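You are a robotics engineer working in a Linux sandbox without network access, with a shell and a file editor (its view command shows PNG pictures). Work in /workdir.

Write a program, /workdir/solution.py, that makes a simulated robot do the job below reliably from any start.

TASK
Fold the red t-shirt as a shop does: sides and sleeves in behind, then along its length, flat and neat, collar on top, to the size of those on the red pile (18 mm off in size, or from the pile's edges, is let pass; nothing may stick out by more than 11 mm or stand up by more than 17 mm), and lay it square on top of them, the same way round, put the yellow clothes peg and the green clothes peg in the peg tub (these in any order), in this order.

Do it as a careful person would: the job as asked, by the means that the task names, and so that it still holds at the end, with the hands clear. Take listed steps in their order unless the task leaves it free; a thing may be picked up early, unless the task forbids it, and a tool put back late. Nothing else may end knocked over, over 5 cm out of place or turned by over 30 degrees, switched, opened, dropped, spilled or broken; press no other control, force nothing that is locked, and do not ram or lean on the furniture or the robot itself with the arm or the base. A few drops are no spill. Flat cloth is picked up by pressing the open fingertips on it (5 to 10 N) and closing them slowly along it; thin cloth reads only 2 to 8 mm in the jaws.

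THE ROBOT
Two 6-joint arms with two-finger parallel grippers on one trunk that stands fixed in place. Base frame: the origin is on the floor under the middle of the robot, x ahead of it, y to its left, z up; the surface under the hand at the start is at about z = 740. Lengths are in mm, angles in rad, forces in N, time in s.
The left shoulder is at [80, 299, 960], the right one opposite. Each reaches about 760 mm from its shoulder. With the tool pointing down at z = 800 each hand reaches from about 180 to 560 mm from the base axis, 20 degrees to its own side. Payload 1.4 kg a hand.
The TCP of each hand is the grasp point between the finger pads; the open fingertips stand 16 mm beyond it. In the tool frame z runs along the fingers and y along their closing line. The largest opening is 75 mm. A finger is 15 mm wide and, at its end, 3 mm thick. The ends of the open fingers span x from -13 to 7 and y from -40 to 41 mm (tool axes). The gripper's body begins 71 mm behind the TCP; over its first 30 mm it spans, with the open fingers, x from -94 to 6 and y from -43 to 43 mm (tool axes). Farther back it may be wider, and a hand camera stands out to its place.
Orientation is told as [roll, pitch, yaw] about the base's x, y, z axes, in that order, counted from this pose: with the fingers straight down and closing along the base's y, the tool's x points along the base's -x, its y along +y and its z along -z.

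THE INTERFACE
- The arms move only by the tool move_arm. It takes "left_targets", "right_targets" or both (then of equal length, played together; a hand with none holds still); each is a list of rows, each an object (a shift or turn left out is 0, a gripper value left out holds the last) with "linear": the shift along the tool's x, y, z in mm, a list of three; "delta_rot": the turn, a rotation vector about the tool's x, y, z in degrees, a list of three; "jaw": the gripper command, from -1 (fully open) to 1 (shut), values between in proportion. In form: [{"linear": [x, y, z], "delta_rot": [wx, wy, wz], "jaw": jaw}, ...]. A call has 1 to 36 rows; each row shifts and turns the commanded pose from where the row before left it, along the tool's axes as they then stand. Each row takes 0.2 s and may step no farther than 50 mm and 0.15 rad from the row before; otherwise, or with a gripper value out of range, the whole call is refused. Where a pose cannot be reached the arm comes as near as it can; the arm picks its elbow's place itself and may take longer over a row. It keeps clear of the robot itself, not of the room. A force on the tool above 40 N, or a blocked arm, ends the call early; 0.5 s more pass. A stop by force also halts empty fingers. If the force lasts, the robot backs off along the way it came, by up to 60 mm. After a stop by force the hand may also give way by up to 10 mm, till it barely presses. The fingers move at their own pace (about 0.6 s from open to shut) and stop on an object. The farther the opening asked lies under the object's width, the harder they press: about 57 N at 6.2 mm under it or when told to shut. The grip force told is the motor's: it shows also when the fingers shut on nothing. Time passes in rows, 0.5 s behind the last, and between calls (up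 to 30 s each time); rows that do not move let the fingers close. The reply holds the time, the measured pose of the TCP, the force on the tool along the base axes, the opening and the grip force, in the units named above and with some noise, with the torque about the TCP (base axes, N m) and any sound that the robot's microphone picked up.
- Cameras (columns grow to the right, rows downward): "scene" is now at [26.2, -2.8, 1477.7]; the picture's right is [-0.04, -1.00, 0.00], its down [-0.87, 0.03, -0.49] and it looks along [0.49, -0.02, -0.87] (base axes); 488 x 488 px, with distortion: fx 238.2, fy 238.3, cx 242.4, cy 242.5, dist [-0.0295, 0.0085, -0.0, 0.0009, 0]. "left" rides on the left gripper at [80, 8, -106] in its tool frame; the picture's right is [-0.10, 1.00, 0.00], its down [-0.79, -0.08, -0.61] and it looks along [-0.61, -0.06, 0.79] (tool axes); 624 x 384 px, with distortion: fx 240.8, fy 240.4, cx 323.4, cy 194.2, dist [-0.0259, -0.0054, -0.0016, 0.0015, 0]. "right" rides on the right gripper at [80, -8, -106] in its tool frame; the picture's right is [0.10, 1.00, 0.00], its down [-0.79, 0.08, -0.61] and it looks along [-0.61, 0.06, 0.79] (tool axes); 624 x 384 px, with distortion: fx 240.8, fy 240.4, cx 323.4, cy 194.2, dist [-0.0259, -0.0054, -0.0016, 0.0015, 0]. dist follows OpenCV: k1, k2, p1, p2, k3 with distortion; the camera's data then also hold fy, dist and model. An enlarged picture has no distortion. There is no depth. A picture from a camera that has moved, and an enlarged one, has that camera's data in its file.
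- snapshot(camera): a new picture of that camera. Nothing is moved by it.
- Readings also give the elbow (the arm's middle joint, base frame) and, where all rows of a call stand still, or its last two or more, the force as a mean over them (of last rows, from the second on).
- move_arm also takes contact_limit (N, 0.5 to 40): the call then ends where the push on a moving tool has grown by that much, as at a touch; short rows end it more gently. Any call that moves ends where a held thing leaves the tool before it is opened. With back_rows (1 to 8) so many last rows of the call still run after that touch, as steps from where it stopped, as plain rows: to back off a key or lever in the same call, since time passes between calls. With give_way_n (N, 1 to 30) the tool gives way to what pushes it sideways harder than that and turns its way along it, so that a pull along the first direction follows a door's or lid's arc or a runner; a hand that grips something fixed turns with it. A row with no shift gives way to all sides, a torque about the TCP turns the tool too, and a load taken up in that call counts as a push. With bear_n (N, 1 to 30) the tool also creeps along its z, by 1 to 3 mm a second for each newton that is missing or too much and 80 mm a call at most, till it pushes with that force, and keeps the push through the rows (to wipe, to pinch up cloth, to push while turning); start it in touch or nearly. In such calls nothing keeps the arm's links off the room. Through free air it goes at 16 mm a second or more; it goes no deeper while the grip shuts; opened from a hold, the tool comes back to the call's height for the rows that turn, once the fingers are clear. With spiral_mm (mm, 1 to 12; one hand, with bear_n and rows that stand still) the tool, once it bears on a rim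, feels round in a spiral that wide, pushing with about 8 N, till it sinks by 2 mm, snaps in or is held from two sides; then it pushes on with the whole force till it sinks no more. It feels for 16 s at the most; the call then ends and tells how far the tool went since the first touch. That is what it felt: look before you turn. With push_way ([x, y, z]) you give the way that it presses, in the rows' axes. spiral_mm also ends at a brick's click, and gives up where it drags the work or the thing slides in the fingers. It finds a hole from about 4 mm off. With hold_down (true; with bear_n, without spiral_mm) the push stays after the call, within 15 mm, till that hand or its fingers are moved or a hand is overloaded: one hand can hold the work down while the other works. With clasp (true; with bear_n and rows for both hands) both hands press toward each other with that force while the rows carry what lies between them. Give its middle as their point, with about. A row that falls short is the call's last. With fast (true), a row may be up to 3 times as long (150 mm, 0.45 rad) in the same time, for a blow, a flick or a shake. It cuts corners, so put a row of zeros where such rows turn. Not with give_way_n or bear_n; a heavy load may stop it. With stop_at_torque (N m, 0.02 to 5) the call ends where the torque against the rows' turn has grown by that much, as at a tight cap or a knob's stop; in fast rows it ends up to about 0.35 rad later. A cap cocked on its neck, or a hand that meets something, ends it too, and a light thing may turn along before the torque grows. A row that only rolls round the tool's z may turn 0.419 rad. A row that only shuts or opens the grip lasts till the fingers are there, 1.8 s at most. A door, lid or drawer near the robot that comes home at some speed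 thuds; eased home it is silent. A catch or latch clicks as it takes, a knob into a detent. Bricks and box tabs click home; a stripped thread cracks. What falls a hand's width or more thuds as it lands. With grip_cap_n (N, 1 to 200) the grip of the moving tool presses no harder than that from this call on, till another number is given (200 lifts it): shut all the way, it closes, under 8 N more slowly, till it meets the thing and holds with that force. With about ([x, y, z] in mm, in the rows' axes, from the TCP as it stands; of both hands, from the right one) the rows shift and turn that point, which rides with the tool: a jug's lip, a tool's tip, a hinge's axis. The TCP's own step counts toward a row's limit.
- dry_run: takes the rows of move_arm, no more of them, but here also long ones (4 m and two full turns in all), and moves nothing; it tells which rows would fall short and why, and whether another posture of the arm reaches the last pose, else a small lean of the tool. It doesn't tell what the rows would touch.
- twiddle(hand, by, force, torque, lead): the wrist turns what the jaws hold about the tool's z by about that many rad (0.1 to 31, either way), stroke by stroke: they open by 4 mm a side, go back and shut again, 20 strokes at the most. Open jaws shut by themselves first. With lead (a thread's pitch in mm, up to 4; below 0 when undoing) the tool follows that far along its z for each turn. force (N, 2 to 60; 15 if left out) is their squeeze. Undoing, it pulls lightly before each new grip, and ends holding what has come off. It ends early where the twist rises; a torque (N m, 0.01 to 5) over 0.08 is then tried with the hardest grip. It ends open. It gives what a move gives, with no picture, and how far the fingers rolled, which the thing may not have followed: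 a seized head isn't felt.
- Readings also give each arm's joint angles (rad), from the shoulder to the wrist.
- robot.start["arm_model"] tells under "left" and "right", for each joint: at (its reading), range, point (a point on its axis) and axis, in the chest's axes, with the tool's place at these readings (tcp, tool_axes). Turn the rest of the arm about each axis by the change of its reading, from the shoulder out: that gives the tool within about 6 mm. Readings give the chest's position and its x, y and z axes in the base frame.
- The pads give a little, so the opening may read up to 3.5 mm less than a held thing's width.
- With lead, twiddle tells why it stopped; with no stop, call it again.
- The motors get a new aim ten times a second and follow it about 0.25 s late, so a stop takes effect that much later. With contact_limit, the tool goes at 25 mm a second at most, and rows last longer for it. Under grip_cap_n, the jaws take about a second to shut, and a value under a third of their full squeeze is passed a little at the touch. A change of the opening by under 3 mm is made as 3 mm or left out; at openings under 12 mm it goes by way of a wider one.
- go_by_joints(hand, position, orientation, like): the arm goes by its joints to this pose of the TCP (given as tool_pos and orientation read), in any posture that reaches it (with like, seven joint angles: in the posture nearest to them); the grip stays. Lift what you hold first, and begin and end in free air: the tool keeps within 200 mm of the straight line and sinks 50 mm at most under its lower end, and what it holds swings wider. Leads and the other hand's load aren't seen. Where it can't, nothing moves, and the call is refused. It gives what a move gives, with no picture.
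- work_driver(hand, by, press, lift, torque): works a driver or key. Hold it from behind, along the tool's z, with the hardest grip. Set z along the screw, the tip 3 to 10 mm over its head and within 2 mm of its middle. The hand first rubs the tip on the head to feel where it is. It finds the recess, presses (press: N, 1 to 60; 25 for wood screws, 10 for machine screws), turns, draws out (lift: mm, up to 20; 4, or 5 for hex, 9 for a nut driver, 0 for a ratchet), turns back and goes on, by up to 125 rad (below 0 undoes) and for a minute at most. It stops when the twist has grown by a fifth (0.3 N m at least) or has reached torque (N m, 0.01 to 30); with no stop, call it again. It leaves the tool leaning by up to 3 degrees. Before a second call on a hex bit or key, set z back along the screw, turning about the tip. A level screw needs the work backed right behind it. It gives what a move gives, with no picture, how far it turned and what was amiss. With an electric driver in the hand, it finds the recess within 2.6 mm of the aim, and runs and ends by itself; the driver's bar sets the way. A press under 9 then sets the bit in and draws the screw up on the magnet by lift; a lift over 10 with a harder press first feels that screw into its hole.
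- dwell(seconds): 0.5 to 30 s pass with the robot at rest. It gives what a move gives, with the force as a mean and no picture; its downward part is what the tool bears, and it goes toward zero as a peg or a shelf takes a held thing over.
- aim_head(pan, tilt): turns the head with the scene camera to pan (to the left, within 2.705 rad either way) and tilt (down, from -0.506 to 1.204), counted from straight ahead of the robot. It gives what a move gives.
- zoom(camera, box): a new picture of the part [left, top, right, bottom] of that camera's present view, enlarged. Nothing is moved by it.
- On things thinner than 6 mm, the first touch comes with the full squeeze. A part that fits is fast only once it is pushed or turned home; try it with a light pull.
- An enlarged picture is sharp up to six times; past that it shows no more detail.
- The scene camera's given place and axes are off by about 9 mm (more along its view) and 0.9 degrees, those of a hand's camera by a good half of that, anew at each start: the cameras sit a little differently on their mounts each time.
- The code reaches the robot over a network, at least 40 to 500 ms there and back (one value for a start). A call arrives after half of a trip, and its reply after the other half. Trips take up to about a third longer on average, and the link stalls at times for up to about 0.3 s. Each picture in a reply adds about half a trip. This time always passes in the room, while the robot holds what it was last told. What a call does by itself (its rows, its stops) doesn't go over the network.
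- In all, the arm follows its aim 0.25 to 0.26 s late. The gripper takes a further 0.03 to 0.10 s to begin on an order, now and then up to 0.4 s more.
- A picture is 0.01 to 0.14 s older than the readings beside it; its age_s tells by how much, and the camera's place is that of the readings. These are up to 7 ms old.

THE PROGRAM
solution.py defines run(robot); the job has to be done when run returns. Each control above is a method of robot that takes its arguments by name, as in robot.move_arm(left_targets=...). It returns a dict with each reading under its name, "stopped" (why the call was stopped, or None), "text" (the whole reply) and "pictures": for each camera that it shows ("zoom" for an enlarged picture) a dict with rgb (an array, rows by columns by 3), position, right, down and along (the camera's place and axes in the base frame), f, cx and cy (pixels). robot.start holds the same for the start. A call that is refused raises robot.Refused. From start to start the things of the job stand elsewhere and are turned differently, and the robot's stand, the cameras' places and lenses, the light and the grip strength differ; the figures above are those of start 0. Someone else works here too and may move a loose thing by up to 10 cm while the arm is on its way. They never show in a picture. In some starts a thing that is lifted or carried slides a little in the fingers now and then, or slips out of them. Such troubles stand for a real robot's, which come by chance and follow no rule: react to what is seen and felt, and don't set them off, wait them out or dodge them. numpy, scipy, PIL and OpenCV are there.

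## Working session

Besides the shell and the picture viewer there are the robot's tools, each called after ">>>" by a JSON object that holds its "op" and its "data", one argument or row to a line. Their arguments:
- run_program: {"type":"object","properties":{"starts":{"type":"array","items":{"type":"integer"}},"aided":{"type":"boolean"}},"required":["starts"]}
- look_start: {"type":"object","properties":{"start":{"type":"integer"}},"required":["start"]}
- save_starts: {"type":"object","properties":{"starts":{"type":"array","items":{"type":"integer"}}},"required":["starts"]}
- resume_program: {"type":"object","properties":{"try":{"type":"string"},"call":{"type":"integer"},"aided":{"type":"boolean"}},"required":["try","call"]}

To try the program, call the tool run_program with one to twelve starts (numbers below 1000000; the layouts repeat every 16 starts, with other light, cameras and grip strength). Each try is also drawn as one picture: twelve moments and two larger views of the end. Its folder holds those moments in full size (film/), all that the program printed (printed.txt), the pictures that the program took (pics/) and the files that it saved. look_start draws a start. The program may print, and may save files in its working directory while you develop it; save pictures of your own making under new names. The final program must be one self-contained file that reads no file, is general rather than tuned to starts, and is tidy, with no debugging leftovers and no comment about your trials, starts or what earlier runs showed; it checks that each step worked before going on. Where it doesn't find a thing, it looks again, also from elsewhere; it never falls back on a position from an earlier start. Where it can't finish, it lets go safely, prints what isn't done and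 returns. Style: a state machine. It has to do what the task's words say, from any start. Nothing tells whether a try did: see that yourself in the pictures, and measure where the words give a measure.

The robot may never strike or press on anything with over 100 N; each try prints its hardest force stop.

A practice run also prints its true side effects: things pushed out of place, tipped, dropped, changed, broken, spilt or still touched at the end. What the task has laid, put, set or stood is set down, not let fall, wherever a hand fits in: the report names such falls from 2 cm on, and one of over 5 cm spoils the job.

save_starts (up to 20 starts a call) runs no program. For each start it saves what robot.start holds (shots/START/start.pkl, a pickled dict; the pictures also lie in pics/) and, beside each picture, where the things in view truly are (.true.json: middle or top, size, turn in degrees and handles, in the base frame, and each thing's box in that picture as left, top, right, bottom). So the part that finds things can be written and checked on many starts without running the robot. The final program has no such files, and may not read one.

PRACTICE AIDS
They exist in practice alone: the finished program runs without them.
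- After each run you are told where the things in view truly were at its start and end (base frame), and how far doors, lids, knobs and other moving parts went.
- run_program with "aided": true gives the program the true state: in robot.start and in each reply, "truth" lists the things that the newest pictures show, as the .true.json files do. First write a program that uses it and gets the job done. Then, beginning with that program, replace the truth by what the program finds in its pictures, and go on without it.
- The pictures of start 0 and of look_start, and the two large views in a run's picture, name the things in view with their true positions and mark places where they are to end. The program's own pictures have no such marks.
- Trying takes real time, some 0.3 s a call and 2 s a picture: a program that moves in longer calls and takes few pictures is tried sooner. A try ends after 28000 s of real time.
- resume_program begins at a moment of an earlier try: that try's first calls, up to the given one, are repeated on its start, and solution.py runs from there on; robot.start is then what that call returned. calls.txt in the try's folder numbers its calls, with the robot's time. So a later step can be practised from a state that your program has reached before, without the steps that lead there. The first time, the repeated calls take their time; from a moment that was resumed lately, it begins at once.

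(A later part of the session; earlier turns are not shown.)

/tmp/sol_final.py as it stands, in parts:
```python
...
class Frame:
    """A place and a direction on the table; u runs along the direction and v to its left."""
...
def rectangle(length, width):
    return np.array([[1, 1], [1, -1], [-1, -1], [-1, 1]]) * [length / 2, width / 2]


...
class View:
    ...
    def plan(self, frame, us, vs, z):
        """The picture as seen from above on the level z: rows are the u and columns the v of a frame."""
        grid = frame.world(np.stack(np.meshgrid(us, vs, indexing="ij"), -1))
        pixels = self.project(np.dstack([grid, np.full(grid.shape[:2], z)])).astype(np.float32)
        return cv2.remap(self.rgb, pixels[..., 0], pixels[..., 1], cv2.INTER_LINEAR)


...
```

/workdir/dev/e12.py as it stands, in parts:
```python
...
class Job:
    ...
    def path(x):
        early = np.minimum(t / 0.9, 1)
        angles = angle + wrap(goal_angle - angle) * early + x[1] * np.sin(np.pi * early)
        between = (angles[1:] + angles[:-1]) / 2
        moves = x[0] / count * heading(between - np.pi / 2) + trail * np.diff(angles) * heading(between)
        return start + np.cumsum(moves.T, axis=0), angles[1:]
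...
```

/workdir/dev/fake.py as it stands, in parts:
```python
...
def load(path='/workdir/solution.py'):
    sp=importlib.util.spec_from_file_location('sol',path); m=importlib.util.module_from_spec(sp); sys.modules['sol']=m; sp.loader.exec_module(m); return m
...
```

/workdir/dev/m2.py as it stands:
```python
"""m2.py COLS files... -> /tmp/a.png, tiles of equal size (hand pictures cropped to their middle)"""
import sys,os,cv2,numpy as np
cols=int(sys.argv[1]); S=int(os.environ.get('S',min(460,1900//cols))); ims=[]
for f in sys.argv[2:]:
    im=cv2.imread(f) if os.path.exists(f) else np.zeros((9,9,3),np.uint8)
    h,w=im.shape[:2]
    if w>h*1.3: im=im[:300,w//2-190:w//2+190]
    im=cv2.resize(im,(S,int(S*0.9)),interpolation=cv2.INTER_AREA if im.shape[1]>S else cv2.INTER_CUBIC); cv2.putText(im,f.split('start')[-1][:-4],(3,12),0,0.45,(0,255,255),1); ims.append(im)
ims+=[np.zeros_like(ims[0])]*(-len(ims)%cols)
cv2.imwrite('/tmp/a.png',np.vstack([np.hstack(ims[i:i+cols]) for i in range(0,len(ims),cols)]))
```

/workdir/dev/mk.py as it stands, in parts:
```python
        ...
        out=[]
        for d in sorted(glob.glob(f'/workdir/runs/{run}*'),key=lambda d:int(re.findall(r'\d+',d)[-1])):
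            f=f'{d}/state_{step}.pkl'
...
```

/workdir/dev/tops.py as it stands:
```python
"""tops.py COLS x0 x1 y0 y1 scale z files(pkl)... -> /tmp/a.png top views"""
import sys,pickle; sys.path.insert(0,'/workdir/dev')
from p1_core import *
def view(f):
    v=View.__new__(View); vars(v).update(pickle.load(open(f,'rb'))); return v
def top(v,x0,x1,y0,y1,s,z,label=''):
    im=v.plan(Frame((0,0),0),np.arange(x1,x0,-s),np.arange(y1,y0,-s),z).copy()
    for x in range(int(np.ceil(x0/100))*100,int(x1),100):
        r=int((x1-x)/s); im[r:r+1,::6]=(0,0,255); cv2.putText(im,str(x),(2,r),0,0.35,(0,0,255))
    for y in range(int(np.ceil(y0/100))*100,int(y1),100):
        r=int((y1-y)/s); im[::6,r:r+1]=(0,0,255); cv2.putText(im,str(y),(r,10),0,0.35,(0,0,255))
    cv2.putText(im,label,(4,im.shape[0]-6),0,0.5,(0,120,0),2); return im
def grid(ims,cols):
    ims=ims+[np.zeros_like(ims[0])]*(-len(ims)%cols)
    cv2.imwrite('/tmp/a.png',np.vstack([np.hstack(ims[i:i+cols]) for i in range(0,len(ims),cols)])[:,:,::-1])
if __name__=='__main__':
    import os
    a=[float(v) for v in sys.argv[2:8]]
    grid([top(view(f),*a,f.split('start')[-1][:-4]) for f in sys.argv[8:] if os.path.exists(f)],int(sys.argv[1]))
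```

```bash
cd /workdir
cat > dev/onpile.py <<'E'
"""onpile.py RUN [GLOB] [z] -> top views in the pile's frame (as the program saw it)"""
import sys,re,glob,os; sys.path.insert(0,'/workdir/dev')
from tops import *
run=sys.argv[1]; name=sys.argv[2] if len(sys.argv)>2 else 'v*_load'; z=float(sys.argv[3]) if len(sys.argv)>3 else 793; ims=[]
only=os.environ.get('ONLY','').split()
for d in sorted(glob.glob(f'/workdir/runs/{run}*'),key=lambda d:int(re.findall(r'\d+',d)[-1])):
    fs=sorted(glob.glob(f'{d}/{name}.pkl')); st=f'{d}/state_check_shirt.pkl'
    if only and d.split('start')[-1] not in only: continue
    if not fs or not os.path.exists(st): continue
    p=pickle.load(open(st,'rb'))['job']['pile'][1]; F=Frame(p['origin'],p['angle']); s=float(os.environ.get('S',0.75))
    im=view(fs[0]).plan(F,np.arange(170,-170,-s),np.arange(160,-160,-s),z).copy()
    for g,c in ((0,(0,0,255)),(18,(0,160,0))):
        cv2.rectangle(im,(int((160-107.5-g)/s),int((170-122-g)/s)),(int((160+107.5+g)/s),int((170+122+g)/s)),c,1)
    cv2.putText(im,d.split('start')[-1],(4,16),0,0.6,(0,0,0),2); ims.append(im)
grid(ims,min(int(os.environ.get('C',4)),len(ims)))
E
python3 dev/onpile.py 031; for d in $(ls -d runs/031_start* | sort -V); do echo "== $d"; grep -E "^(VARIANT|strip widths|grip widths|packet|seen v.._load|TROUBLE|barred|pile off|home off)" $d/log.txt | cut -c1-220; done
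```

```text
== runs/031_start0
VARIANT 0 48.0 roll 0.3
strip widths [200.8 197.3] length 489.658891306793 edges [ 99.9 -98.3]
pile off [ -19.4 -225.2] -6.230125730383294
pile off [  1.  -14.2] -0.6485126574385701
pile off [ 1.9 -0.2] 0.16740213389849878
grip widths [6.7, 7.7]
grip widths [6.6, 6.4]
seen v10_load scene [ 319.5 -316.2] 0.0 top_z 816.0 neck [104, -12, 793] own [[85, 21, 786], [110, -25, 792], [37, 38, 801], [25, -60, 800]]
packet [-125.  -111.6] [121.3 109.6] [246.3 221.2] print [-36.8  -3.5] -3.694236361680802
home off [ -3.2 226. ] 6.397527864281793
home off [ 7.5 13.4] 1.4277860429927143
== runs/031_start1
VARIANT 1 48.0 peel 0.3
strip widths [196.8 201.4] length 486.8036020697186 edges [  99.4 -101. ]
pile off [ -13.7 -268.9] 2.141838535148309
pile off [-2.  -6.1] -0.0230727183697577
grip widths [7.0, 6.0]
grip widths [6.8, 6.5]
seen v08_load scene [ 320.2 -318.5] -0.0 top_z 821.0 neck [97, 1, 783] own [[123, 38, 789], [97, -37, 788], [43, 24, 803], [16, -51, 802]]
packet [-131.4 -112.4] [130.7 109.7] [262.2 222.1] print [-30.1   4.8] -3.105608401501236
home off [ 21.5 262.1] -2.164911253518092
home off [10.6  5.5] -2.1649112535180666
== runs/031_start2
VARIANT 2 48.0 straight 0.3
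strip widths [182.1 219.8] length 504.91087360084674 edges [ 101.5 -107.7]
pile off [  69.9 -374.5] -4.836224011587025
pile off [-2.4 -6.3] -0.5521224982973343
grip widths [5.6, 6.5]
grip widths [5.9, 8.7]
seen v10_load scene [ 312.5 -325.9] 7.9 top_z 829.0 neck [111, -1, 783] own [[89, 20, 784], [75, -12, 791], [47, 8, 795], [21, -32, 807]]
packet [-132.3 -118. ] [125.5 109.8] [257.8 227.8] print [-36.4   7.3] 5.630805431212538
home off [-103.1  360.8] 4.2841015132896905
home off [5.5 9.1] 1.8681698116295384
== runs/031_start3
VARIANT 3 48.0 roll 0.0
strip widths [197.4 203. ] length 489.5230941582529 edges [ 100.3 -100.8]
pile off [  50.4 -338.2] -0.9673307862138996
pile off [-2.2 -8.2] 1.0664388050589695
grip widths [8.1, 5.2]
grip widths [6.7, 6.7]
seen v10_load scene [ 326.2 -317. ] -0.0 top_z 815.0 neck [117, -2, 782] own [[119, 46, 785], [98, -41, 792], [45, 34, 796], [41, -35, 800]]
packet [-128.9 -117.4] [132.3 114.2] [261.2 231.7] print [-22.3   6.3] -3.933496355456976
home off [-58.1 329. ] 2.033769591272869
home off [ 8.4 11.5] -0.0873317881216549
== runs/031_start4
VARIANT 4 48.0 peel 0.0
TROUBLE take_shirt the left hand cannot get at the shirt
TROUBLE take_shirt the left hand cannot get at the shirt
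== runs/031_start5
VARIANT 5 48.0 straight 0.0
strip widths [211.5 188.8] length 489.44642681352144 edges [  96.9 -100.4]
pile off [ 100.7 -358.6] -23.586013534432542
pile off [  0.7 -12.8] -4.311045862189314
pile off [1.8 0.4] -0.8069040514853156
grip widths [6.6, 5.1]
grip widths [8.2, 6.6]
seen v11_load scene [ 328.  -338.7] 3.6 top_z 815.0 neck [115, -3, 794] own [[143, 92, 776], [120, -56, 795], [58, 27, 794], [41, -25, 804]]
packet [-119.7 -120.6] [141.9 109.6] [261.5 230.3] print [-27.2  -0.9] 1.5184495523021566
home off [-234.2  289.4] 22.779109482947224
home off [8.9 5.2] 4.134285931769213
== runs/031_start6
VARIANT 6 48.0 roll 0.3
strip widths [203.6 204.7] length 493.1940098817595 edges [ 102.2 -102.8]
pile off [  52.8 -352.6] -2.308944162261983
pile off [-4.5 -8.1] -0.2967352384377342
grip widths [6.6, 6.5]
grip widths [6.6, 6.6]
seen v08_load scene [ 311.3 -330.3] -4.6 top_z 818.0 neck [96, -10, 790] own [[89, 24, 783], [96, -43, 789], [36, 31, 799], [25, -47, 805]]
packet [-131.7 -120.1] [118.8 110.6] [250.5 230.6] print [-38.7   2.2] -7.6815523137843496
home off [-71.2 341.9] 2.012208923824249
home off [ 3.2 10.8] -1.5439739375038508
== runs/031_start7
VARIANT 7 48.0 peel 0.3
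strip widths [196.8 198.7] length 490.0807826447046 edges [ 98.4 -97.4]
pile off [ -11.3 -272.5] -14.050467757886926
pile off [  0.2 -12.1] -1.5125104264927487
pile off [ 1.3 -2.8] -0.20042159534978546
grip widths [6.3, 5.2]
grip widths [7.8, 6.7]
seen v12_load scene [ 327.  -316.2] 0.0 top_z 824.0 neck [92, -5, 786] own [[91, 24, 783], [94, -18, 802], [52, 31, 797], [32, -48, 798]]
packet [-120.  -112.1] [124.5 109.2] [244.5 221.3] print [-26.2  -1.4] -2.8717235421766567
home off [-53.3 264.7] 13.85004616253714
home off [15.1 16.1] 3.98423195355278
TROUBLE put_pegs stopped in row 5 (left hand): the held thing left the tool; the commanded pose is now the measured one
TROUBLE put_pegs the yellow peg is out of reach
TROUBLE put_pegs the yellow peg is out of reach
TROUBLE put_pegs the yellow peg is out of reach
TROUBLE put_pegs the yellow peg is out of reach
== runs/031_start8
VARIANT 8 48.0 straight 0.3
strip widths [210.6 204.6] length 484.7728753451417 edges [ 104.4 -106. ]
pile off [  -8.8 -101.4] -2.453297343721078
pile off [-1.2 -5.4] 0.4030566874620327
grip widths [7.1, 7.1]
grip widths [6.9, 8.4]
seen v09_load scene [ 330.  -326.8] 0.0 top_z 817.0 neck [111, -1, 783] own [[95, 37, 789], [98, -47, 791], [42, 9, 795], [26, -38, 801]]
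packet [-126.6 -123.6] [125.4 110.6] [252.  234.1] print [-26.8   1.3] -4.446160600141952
home off [ 3.5 96.2] 2.8563540311831104
home off [5.6 9.9] 2.856354031183085
== runs/031_start9
VARIANT 9 48.0 roll 0.0
strip widths [200.  193.1] length 490.6889683416593 edges [ 99.7 -99.6]
pile off [   8.6 -151.4] 10.90456361865156
pile off [-3.2 -4.1] 1.0735689783493028
grip widths [6.5, 7.1]
grip widths [6.6, 6.8]
seen v09_load scene [ 315.7 -329.8] 6.3 top_z 819.0 neck [101, 1, 790] own [[104, 38, 787], [105, -71, 795], [46, 22, 787], [22, -57, 807]]
packet [-122.6 -115.4] [125.7 109.5] [248.3 224.8] print [-34.1  -7.7] 2.167571751718507
home off [ 16.2 146.9] -9.830994640302256
home off [ 4.5 12.4] -1.3447075232978623
== runs/031_start12
VARIANT 12 48.0 peel 0.0
strip widths [204.8 183.7] length 490.39289408426055 edges [ 96.  -96.8]
pile off [ 235.  -304.2] -13.25472765375414
pile off [ -4.3 -10.2] -1.357420327292505
grip widths [6.2, 7.3]
grip widths [6.8, 6.8]
seen v11_load scene [ 325.9 -327.9] -3.3 top_z 822.0 neck [112, -20, 790] own [[127, 82, 798], [116, -57, 787], [44, 57, 788], [36, -46, 796]]
packet [-120.1 -122. ] [130.3 108.7] [250.4 230.8] print [-30.8  -9.4] -4.777861202072545
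home off [-300.3  231.3] 11.89730732646166
home off [-4.3 20.9] 15.167799880172579
home off [-2.6 20.9] 13.046698500778055
home off [-2.1 20. ] 12.678244521285867
TROUBLE return_pile the pile does not go back to its place
home off [-0.8 18.8] 11.987967421676508
home off [6.2 8. ] 3.857870986129594
== runs/031_start15
VARIANT 15 48.0 straight 0.0
strip widths [197.9 194.2] length 490.9458208809455 edges [  98.1 -100. ]
pile off [  10.3 -182. ] 0.572406548676839
pile off [-3.1 -9.2] -0.3365866465834251
grip widths [6.4, 6.4]
grip widths [6.9, 6.4]
seen v09_load scene [ 318.  -321.5] 0.0 top_z 818.0 neck [107, 3, 784] own [[101, 29, 783], [104, -24, 787], [41, 46, 794], [25, -58, 798]]
packet [-125.3 -109.9] [132.9 109.6] [258.2 219.5] print [-29.9   4.1] -2.5282023290706808
home off [-11.7 172.9] -0.9089931952602897
home off [ 4.2 12.6] -0.9089931952602897
TROUBLE put_pegs the yellow peg is not in the fingers
```

View /tmp/a.png

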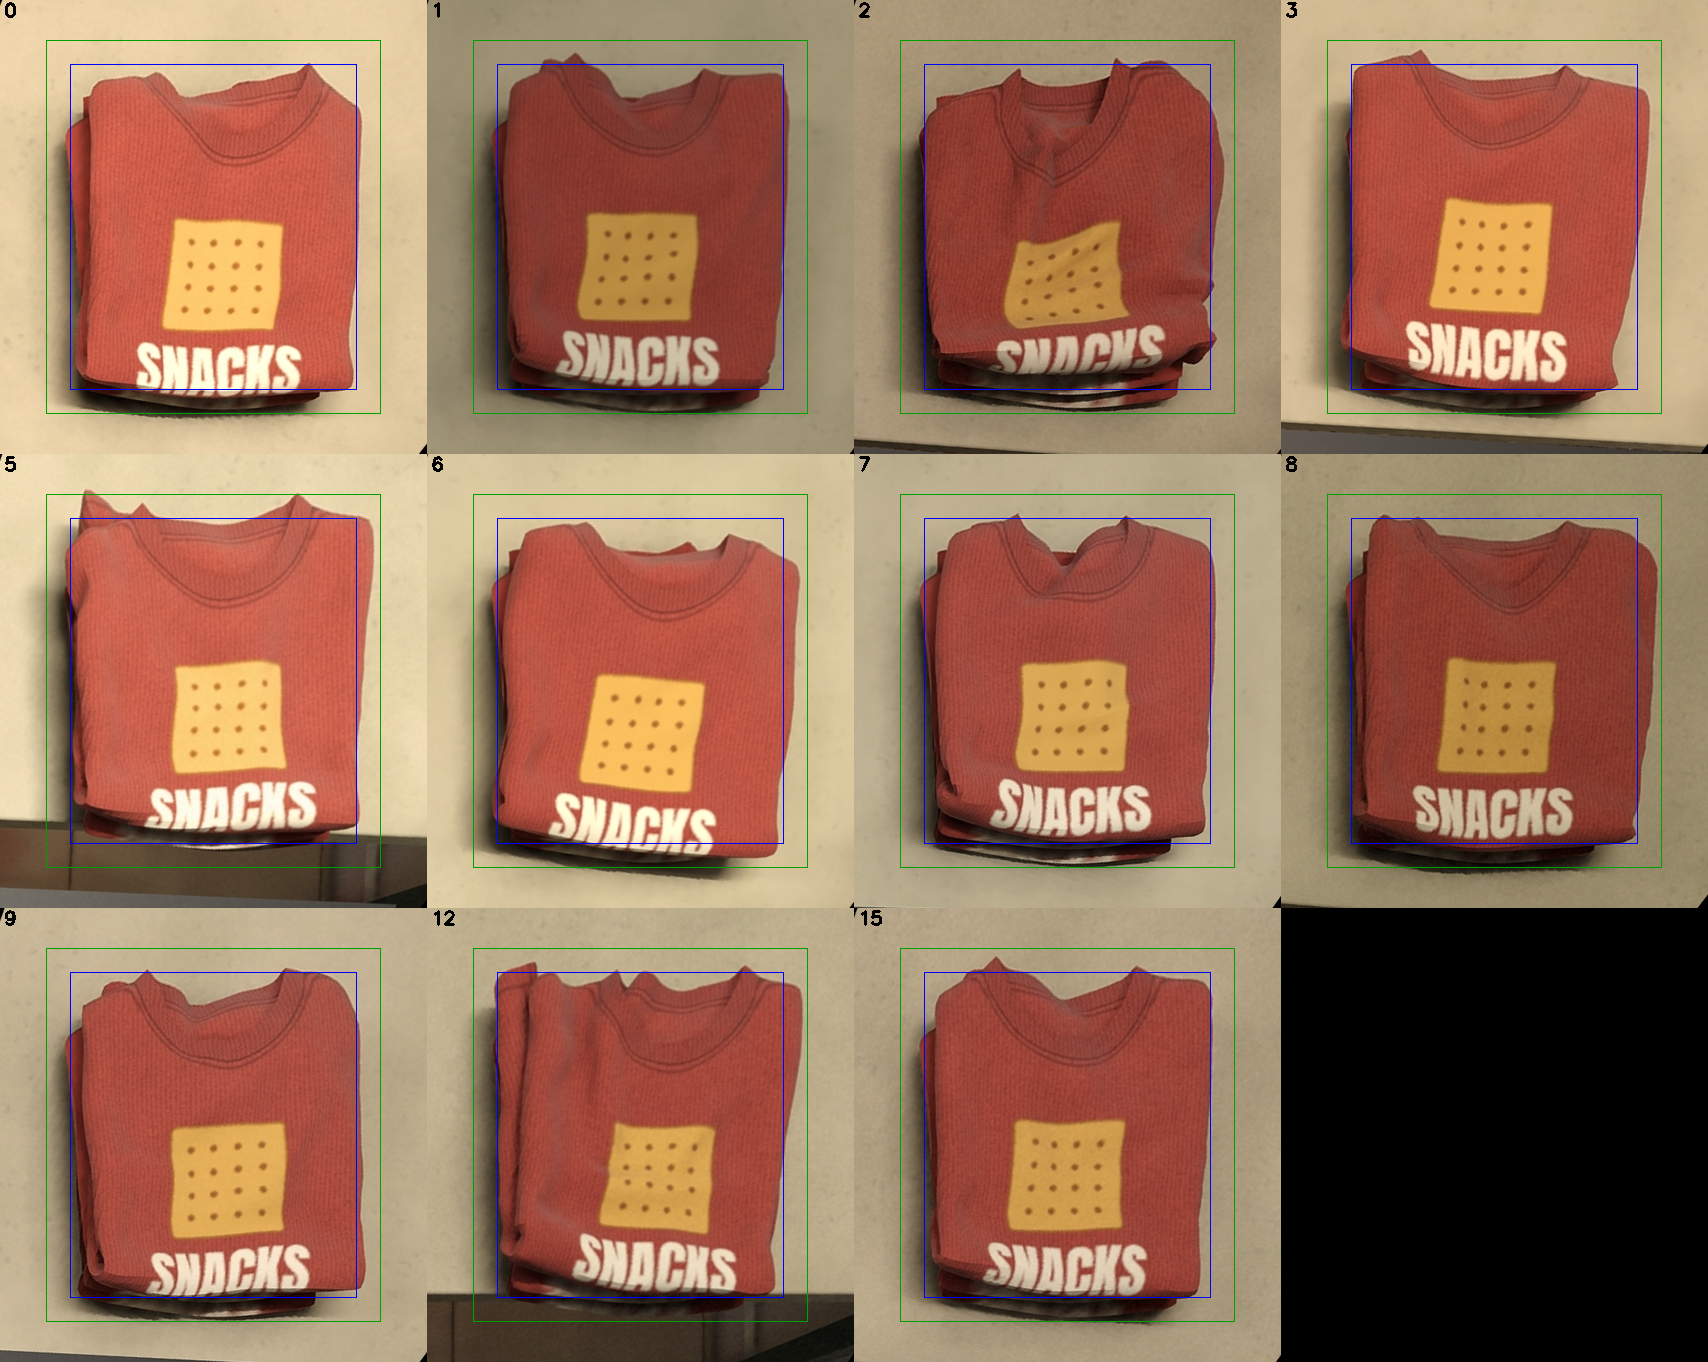

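```bash
cd /workdir; for d in $(ls -d runs/031_start* | sort -V); do grep -E "^TRUTH" $d/log.txt | cut -c1-420; done; S=470 python3 dev/m2.py 4 $(ls runs/031_start*/close.jpg | sort -V)
```

```text
TRUTH {'name': 'red t-shirt', 'centre': [352.0, -301.0, 794.0], 'corners': [[464.0, -402.0, 787.0], [459.0, -200.0, 798.0], [240.0, -210.0, 806.0], [250.0, -407.0, 803.0]], 'top_z': 816.0, 'own_corners': [[445.0, -269.0, 786.0], [474.0, -313.0, 792.0], [395.0, -257.0, 801.0], [393.0, -356.0, 800.0]], 'lies_open': 0.26, 'neck': [467.0, -300.0, 793.0]} {True: {'name': 'folded red t-shirt', 'centre': [362.0, -299.0, 771
TRUTH {'name': 'red t-shirt', 'centre': [349.0, -323.0, 795.0], 'corners': [[466.0, -414.0, 808.0], [459.0, -222.0, 788.0], [250.0, -232.0, 807.0], [247.0, -422.0, 794.0]], 'top_z': 821.0, 'own_corners': [[478.0, -279.0, 789.0], [456.0, -355.0, 788.0], [399.0, -297.0, 803.0], [375.0, -373.0, 802.0]], 'lies_open': 0.27, 'neck': [454.0, -317.0, 783.0]} {True: {'name': 'folded red t-shirt', 'centre': [357.0, -323.0, 771
TRUTH {'name': 'red t-shirt', 'centre': [338.0, -323.0, 798.0], 'corners': [[470.0, -375.0, 810.0], [424.0, -206.0, 796.0], [243.0, -222.0, 820.0], [254.0, -415.0, 806.0]], 'top_z': 829.0, 'own_corners': [[440.0, -293.0, 784.0], [428.0, -326.0, 791.0], [399.0, -308.0, 795.0], [376.0, -350.0, 807.0]], 'lies_open': 0.26, 'neck': [464.0, -312.0, 783.0]} {True: {'name': 'folded red t-shirt', 'centre': [353.0, -320.0, 771
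TRUTH {'name': 'red t-shirt', 'centre': [334.0, -315.0, 793.0], 'corners': [[446.0, -429.0, 790.0], [446.0, -207.0, 796.0], [239.0, -210.0, 811.0], [221.0, -412.0, 806.0]], 'top_z': 815.0, 'own_corners': [[454.0, -267.0, 785.0], [438.0, -355.0, 792.0], [380.0, -284.0, 796.0], [380.0, -353.0, 800.0]], 'lies_open': 0.28, 'neck': [454.0, -315.0, 782.0]} {True: {'name': 'folded red t-shirt', 'centre': [337.0, -321.0, 771
TRUTH {'name': 'red t-shirt', 'centre': [340.0, -334.0, 794.0], 'corners': [[451.0, -438.0, 799.0], [482.0, -232.0, 785.0], [240.0, -232.0, 801.0], [232.0, -433.0, 801.0]], 'top_z': 815.0, 'own_corners': [[477.0, -234.0, 776.0], [461.0, -383.0, 795.0], [395.0, -303.0, 794.0], [381.0, -356.0, 804.0]], 'lies_open': 0.28, 'neck': [454.0, -330.0, 794.0]} {True: {'name': 'folded red t-shirt', 'centre': [338.0, -333.0, 771
TRUTH {'name': 'red t-shirt', 'centre': [345.0, -329.0, 795.0], 'corners': [[448.0, -437.0, 790.0], [458.0, -231.0, 802.0], [248.0, -223.0, 801.0], [235.0, -431.0, 800.0]], 'top_z': 818.0, 'own_corners': [[444.0, -298.0, 783.0], [455.0, -365.0, 789.0], [391.0, -294.0, 799.0], [384.0, -373.0, 805.0]], 'lies_open': 0.27, 'neck': [453.0, -332.0, 790.0]} {True: {'name': 'folded red t-shirt', 'centre': [358.0, -327.0, 771
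TRUTH {'name': 'red t-shirt', 'centre': [345.0, -319.0, 795.0], 'corners': [[457.0, -228.0, 791.0], [248.0, -227.0, 798.0], [238.0, -417.0, 802.0], [454.0, -425.0, 781.0]], 'top_z': 824.0, 'own_corners': [[441.0, -292.0, 783.0], [445.0, -333.0, 802.0], [402.0, -286.0, 797.0], [384.0, -365.0, 798.0]], 'lies_open': 0.26, 'neck': [443.0, -321.0, 786.0]} {True: {'name': 'folded red t-shirt', 'centre': [350.0, -319.0, 771
TRUTH {'name': 'red t-shirt', 'centre': [352.0, -326.0, 794.0], 'corners': [[453.0, -432.0, 792.0], [466.0, -220.0, 800.0], [248.0, -226.0, 805.0], [253.0, -434.0, 797.0]], 'top_z': 817.0, 'own_corners': [[453.0, -278.0, 789.0], [462.0, -362.0, 791.0], [402.0, -310.0, 795.0], [390.0, -359.0, 801.0]], 'lies_open': 0.29, 'neck': [472.0, -315.0, 783.0]} {True: {'name': 'folded red t-shirt', 'centre': [361.0, -324.0, 771
TRUTH {'name': 'red t-shirt', 'centre': [335.0, -330.0, 796.0], 'corners': [[453.0, -418.0, 793.0], [436.0, -224.0, 792.0], [232.0, -240.0, 807.0], [233.0, -435.0, 806.0]], 'top_z': 819.0, 'own_corners': [[447.0, -284.0, 787.0], [454.0, -393.0, 795.0], [390.0, -303.0, 787.0], [370.0, -383.0, 807.0]], 'lies_open': 0.26, 'neck': [446.0, -321.0, 790.0]} {True: {'name': 'folded red t-shirt', 'centre': [346.0, -328.0, 771
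TRUTH {'name': 'red t-shirt', 'centre': [344.0, -323.0, 793.0], 'corners': [[450.0, -434.0, 805.0], [472.0, -220.0, 787.0], [256.0, -221.0, 800.0], [227.0, -411.0, 811.0]], 'top_z': 822.0, 'own_corners': [[474.0, -240.0, 798.0], [463.0, -379.0, 787.0], [391.0, -265.0, 788.0], [383.0, -368.0, 796.0]], 'lies_open': 0.28, 'neck': [459.0, -342.0, 790.0]} {True: {'name': 'folded red t-shirt', 'centre': [348.0, -323.0, 771
TRUTH {'name': 'red t-shirt', 'centre': [355.0, -319.0, 793.0], 'corners': [[469.0, -412.0, 804.0], [467.0, -223.0, 789.0], [261.0, -219.0, 805.0], [245.0, -416.0, 797.0]], 'top_z': 818.0, 'own_corners': [[461.0, -285.0, 783.0], [466.0, -338.0, 787.0], [400.0, -271.0, 794.0], [389.0, -376.0, 798.0]], 'lies_open': 0.26, 'neck': [468.0, -311.0, 784.0]} {True: {'name': 'folded red t-shirt', 'centre': [361.0, -320.0, 771
```

View /tmp/a.png

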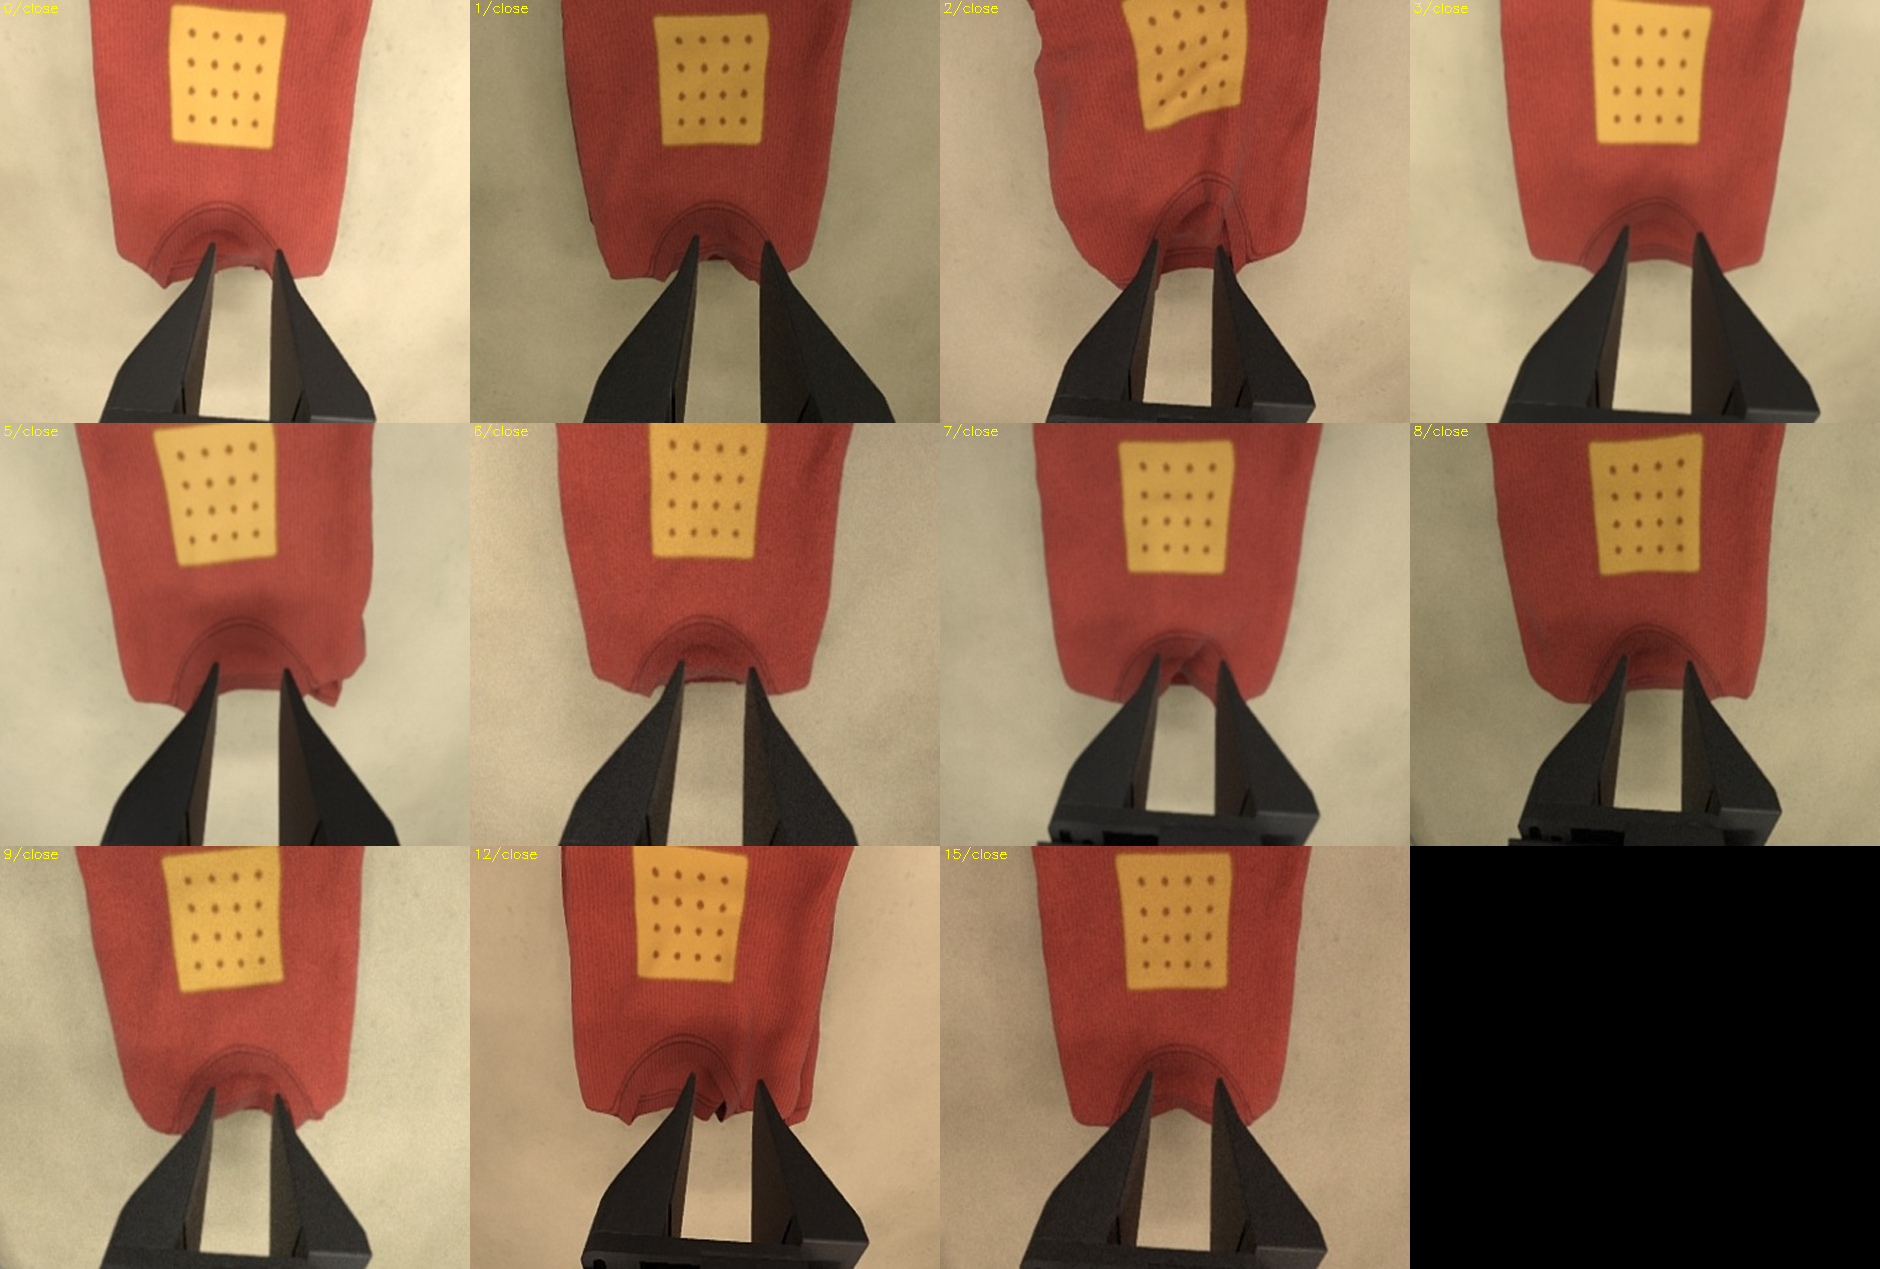

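```bash
cd /workdir; ls runs/031_start0/film; python3 - <<'E'
import cv2,glob
for f in sorted(glob.glob('runs/031_start0/film/*')): print(f,cv2.imread(f).shape)
E
S=470 python3 dev/m2.py 4 $(for s in 0 1 2 5 12 15; do echo runs/031_start$s/c2.jpg runs/031_start$s/c3.jpg; done)
```

```text
00_0s.png
01_14s.png
02_32s.png
03_59s.png
04_77s.png
05_96s.png
06_116s.png
07_138s.png
08_165s.png
09_209s.png
10_246s.png
11_283s.png
runs/031_start0/film/00_0s.png (400, 640, 3)
runs/031_start0/film/01_14s.png (400, 640, 3)
runs/031_start0/film/02_32s.png (400, 640, 3)
runs/031_start0/film/03_59s.png (400, 640, 3)
runs/031_start0/film/04_77s.png (400, 640, 3)
runs/031_start0/film/05_96s.png (400, 640, 3)
runs/031_start0/film/06_116s.png (400, 640, 3)
runs/031_start0/film/07_138s.png (400, 640, 3)
runs/031_start0/film/08_165s.png (400, 640, 3)
runs/031_start0/film/09_209s.png (400, 640, 3)
runs/031_start0/film/10_246s.png (400, 640, 3)
runs/031_start0/film/11_283s.png (400, 640, 3)
```

View /tmp/a.png

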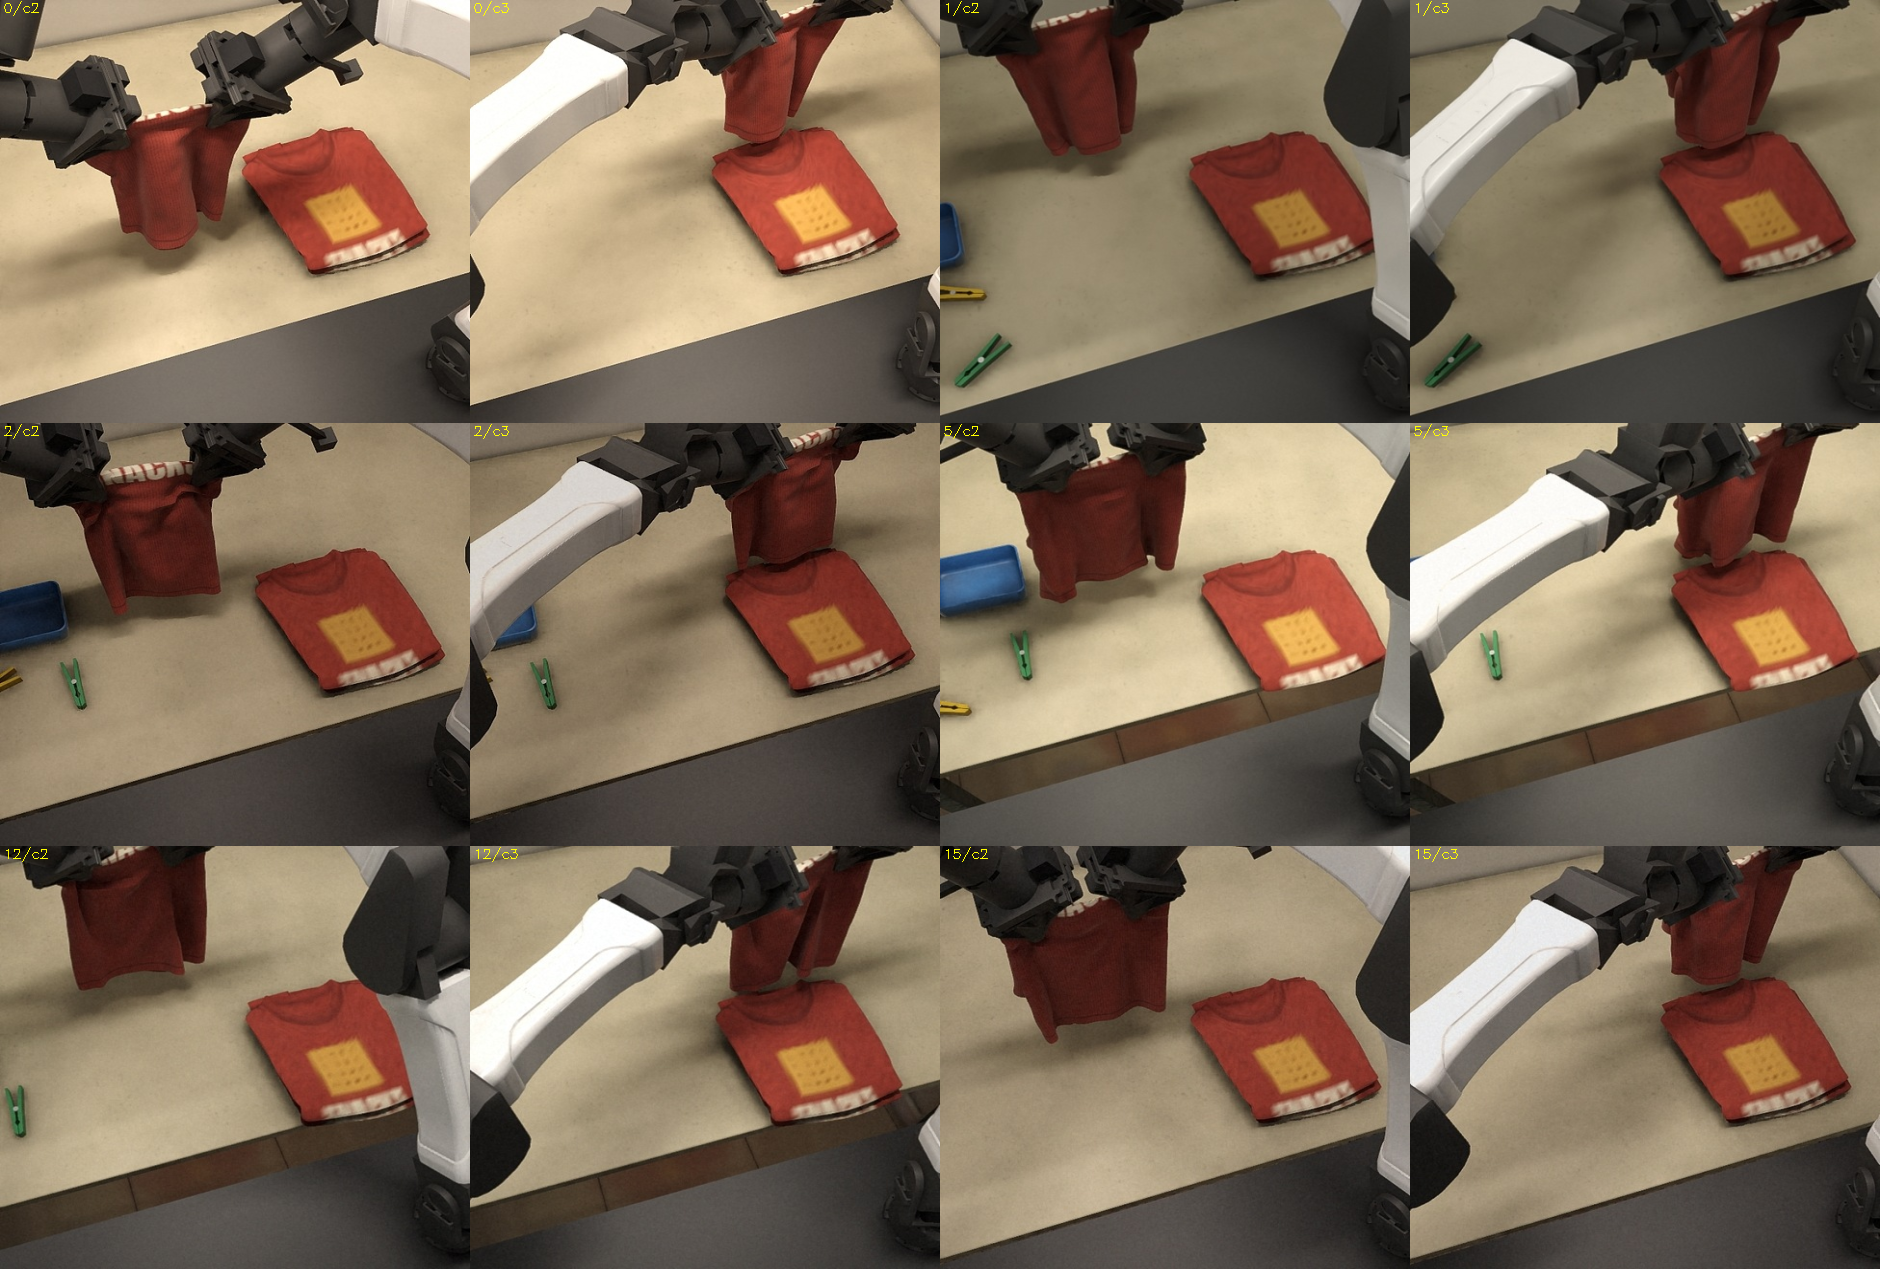

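View /workdir/runs/031_start0/film.png

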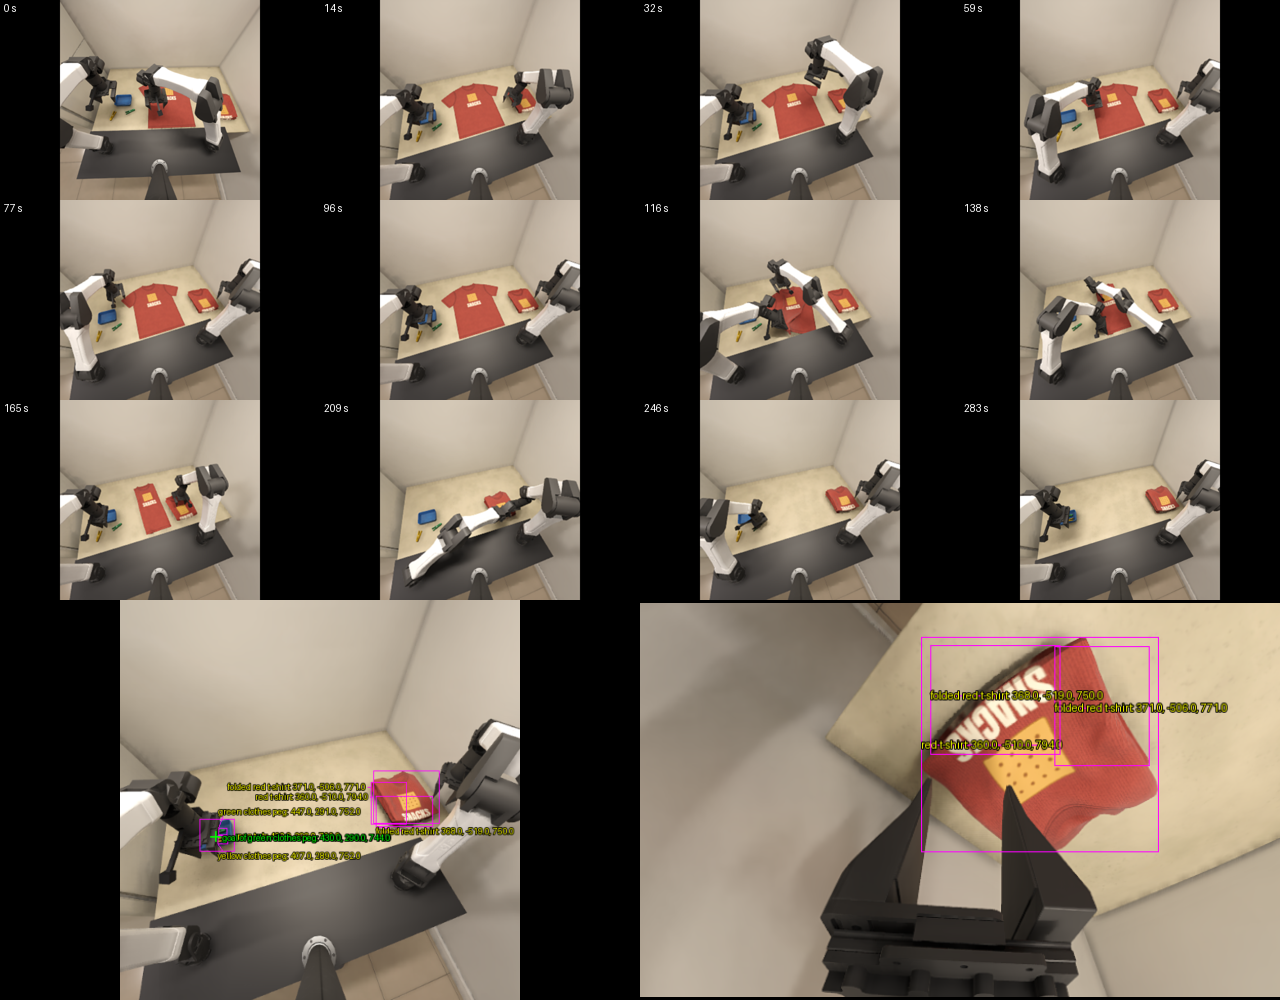

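```bash
cd /workdir; python3 - <<'E'
import cv2,numpy as np,glob
ims=[]
for s in (0,1,7,9,12,15):
    im=cv2.imread(f'runs/031_start{s}/close.jpg'); ims.append(im)
cv2.imwrite('/tmp/a.png',np.vstack([np.hstack(ims[:3]),np.hstack(ims[3:])]))
E
python3 - <<'E'
import cv2,numpy as np,glob
ims=[]
for s in (0,1,7,9,12,15):
    im=cv2.imread(sorted(glob.glob(f'/workdir/runs/031_start{s}/v*_load.jpg'))[0]); print(im.shape); ims.append(cv2.resize(im,(630,630),interpolation=cv2.INTER_CUBIC))
cv2.imwrite('/tmp/b.png',np.vstack([np.hstack(ims[:3]),np.hstack(ims[3:])]))
E
```

```text
(488, 488, 3)
(488, 488, 3)
(488, 488, 3)
(488, 488, 3)
(488, 488, 3)
(488, 488, 3)
```

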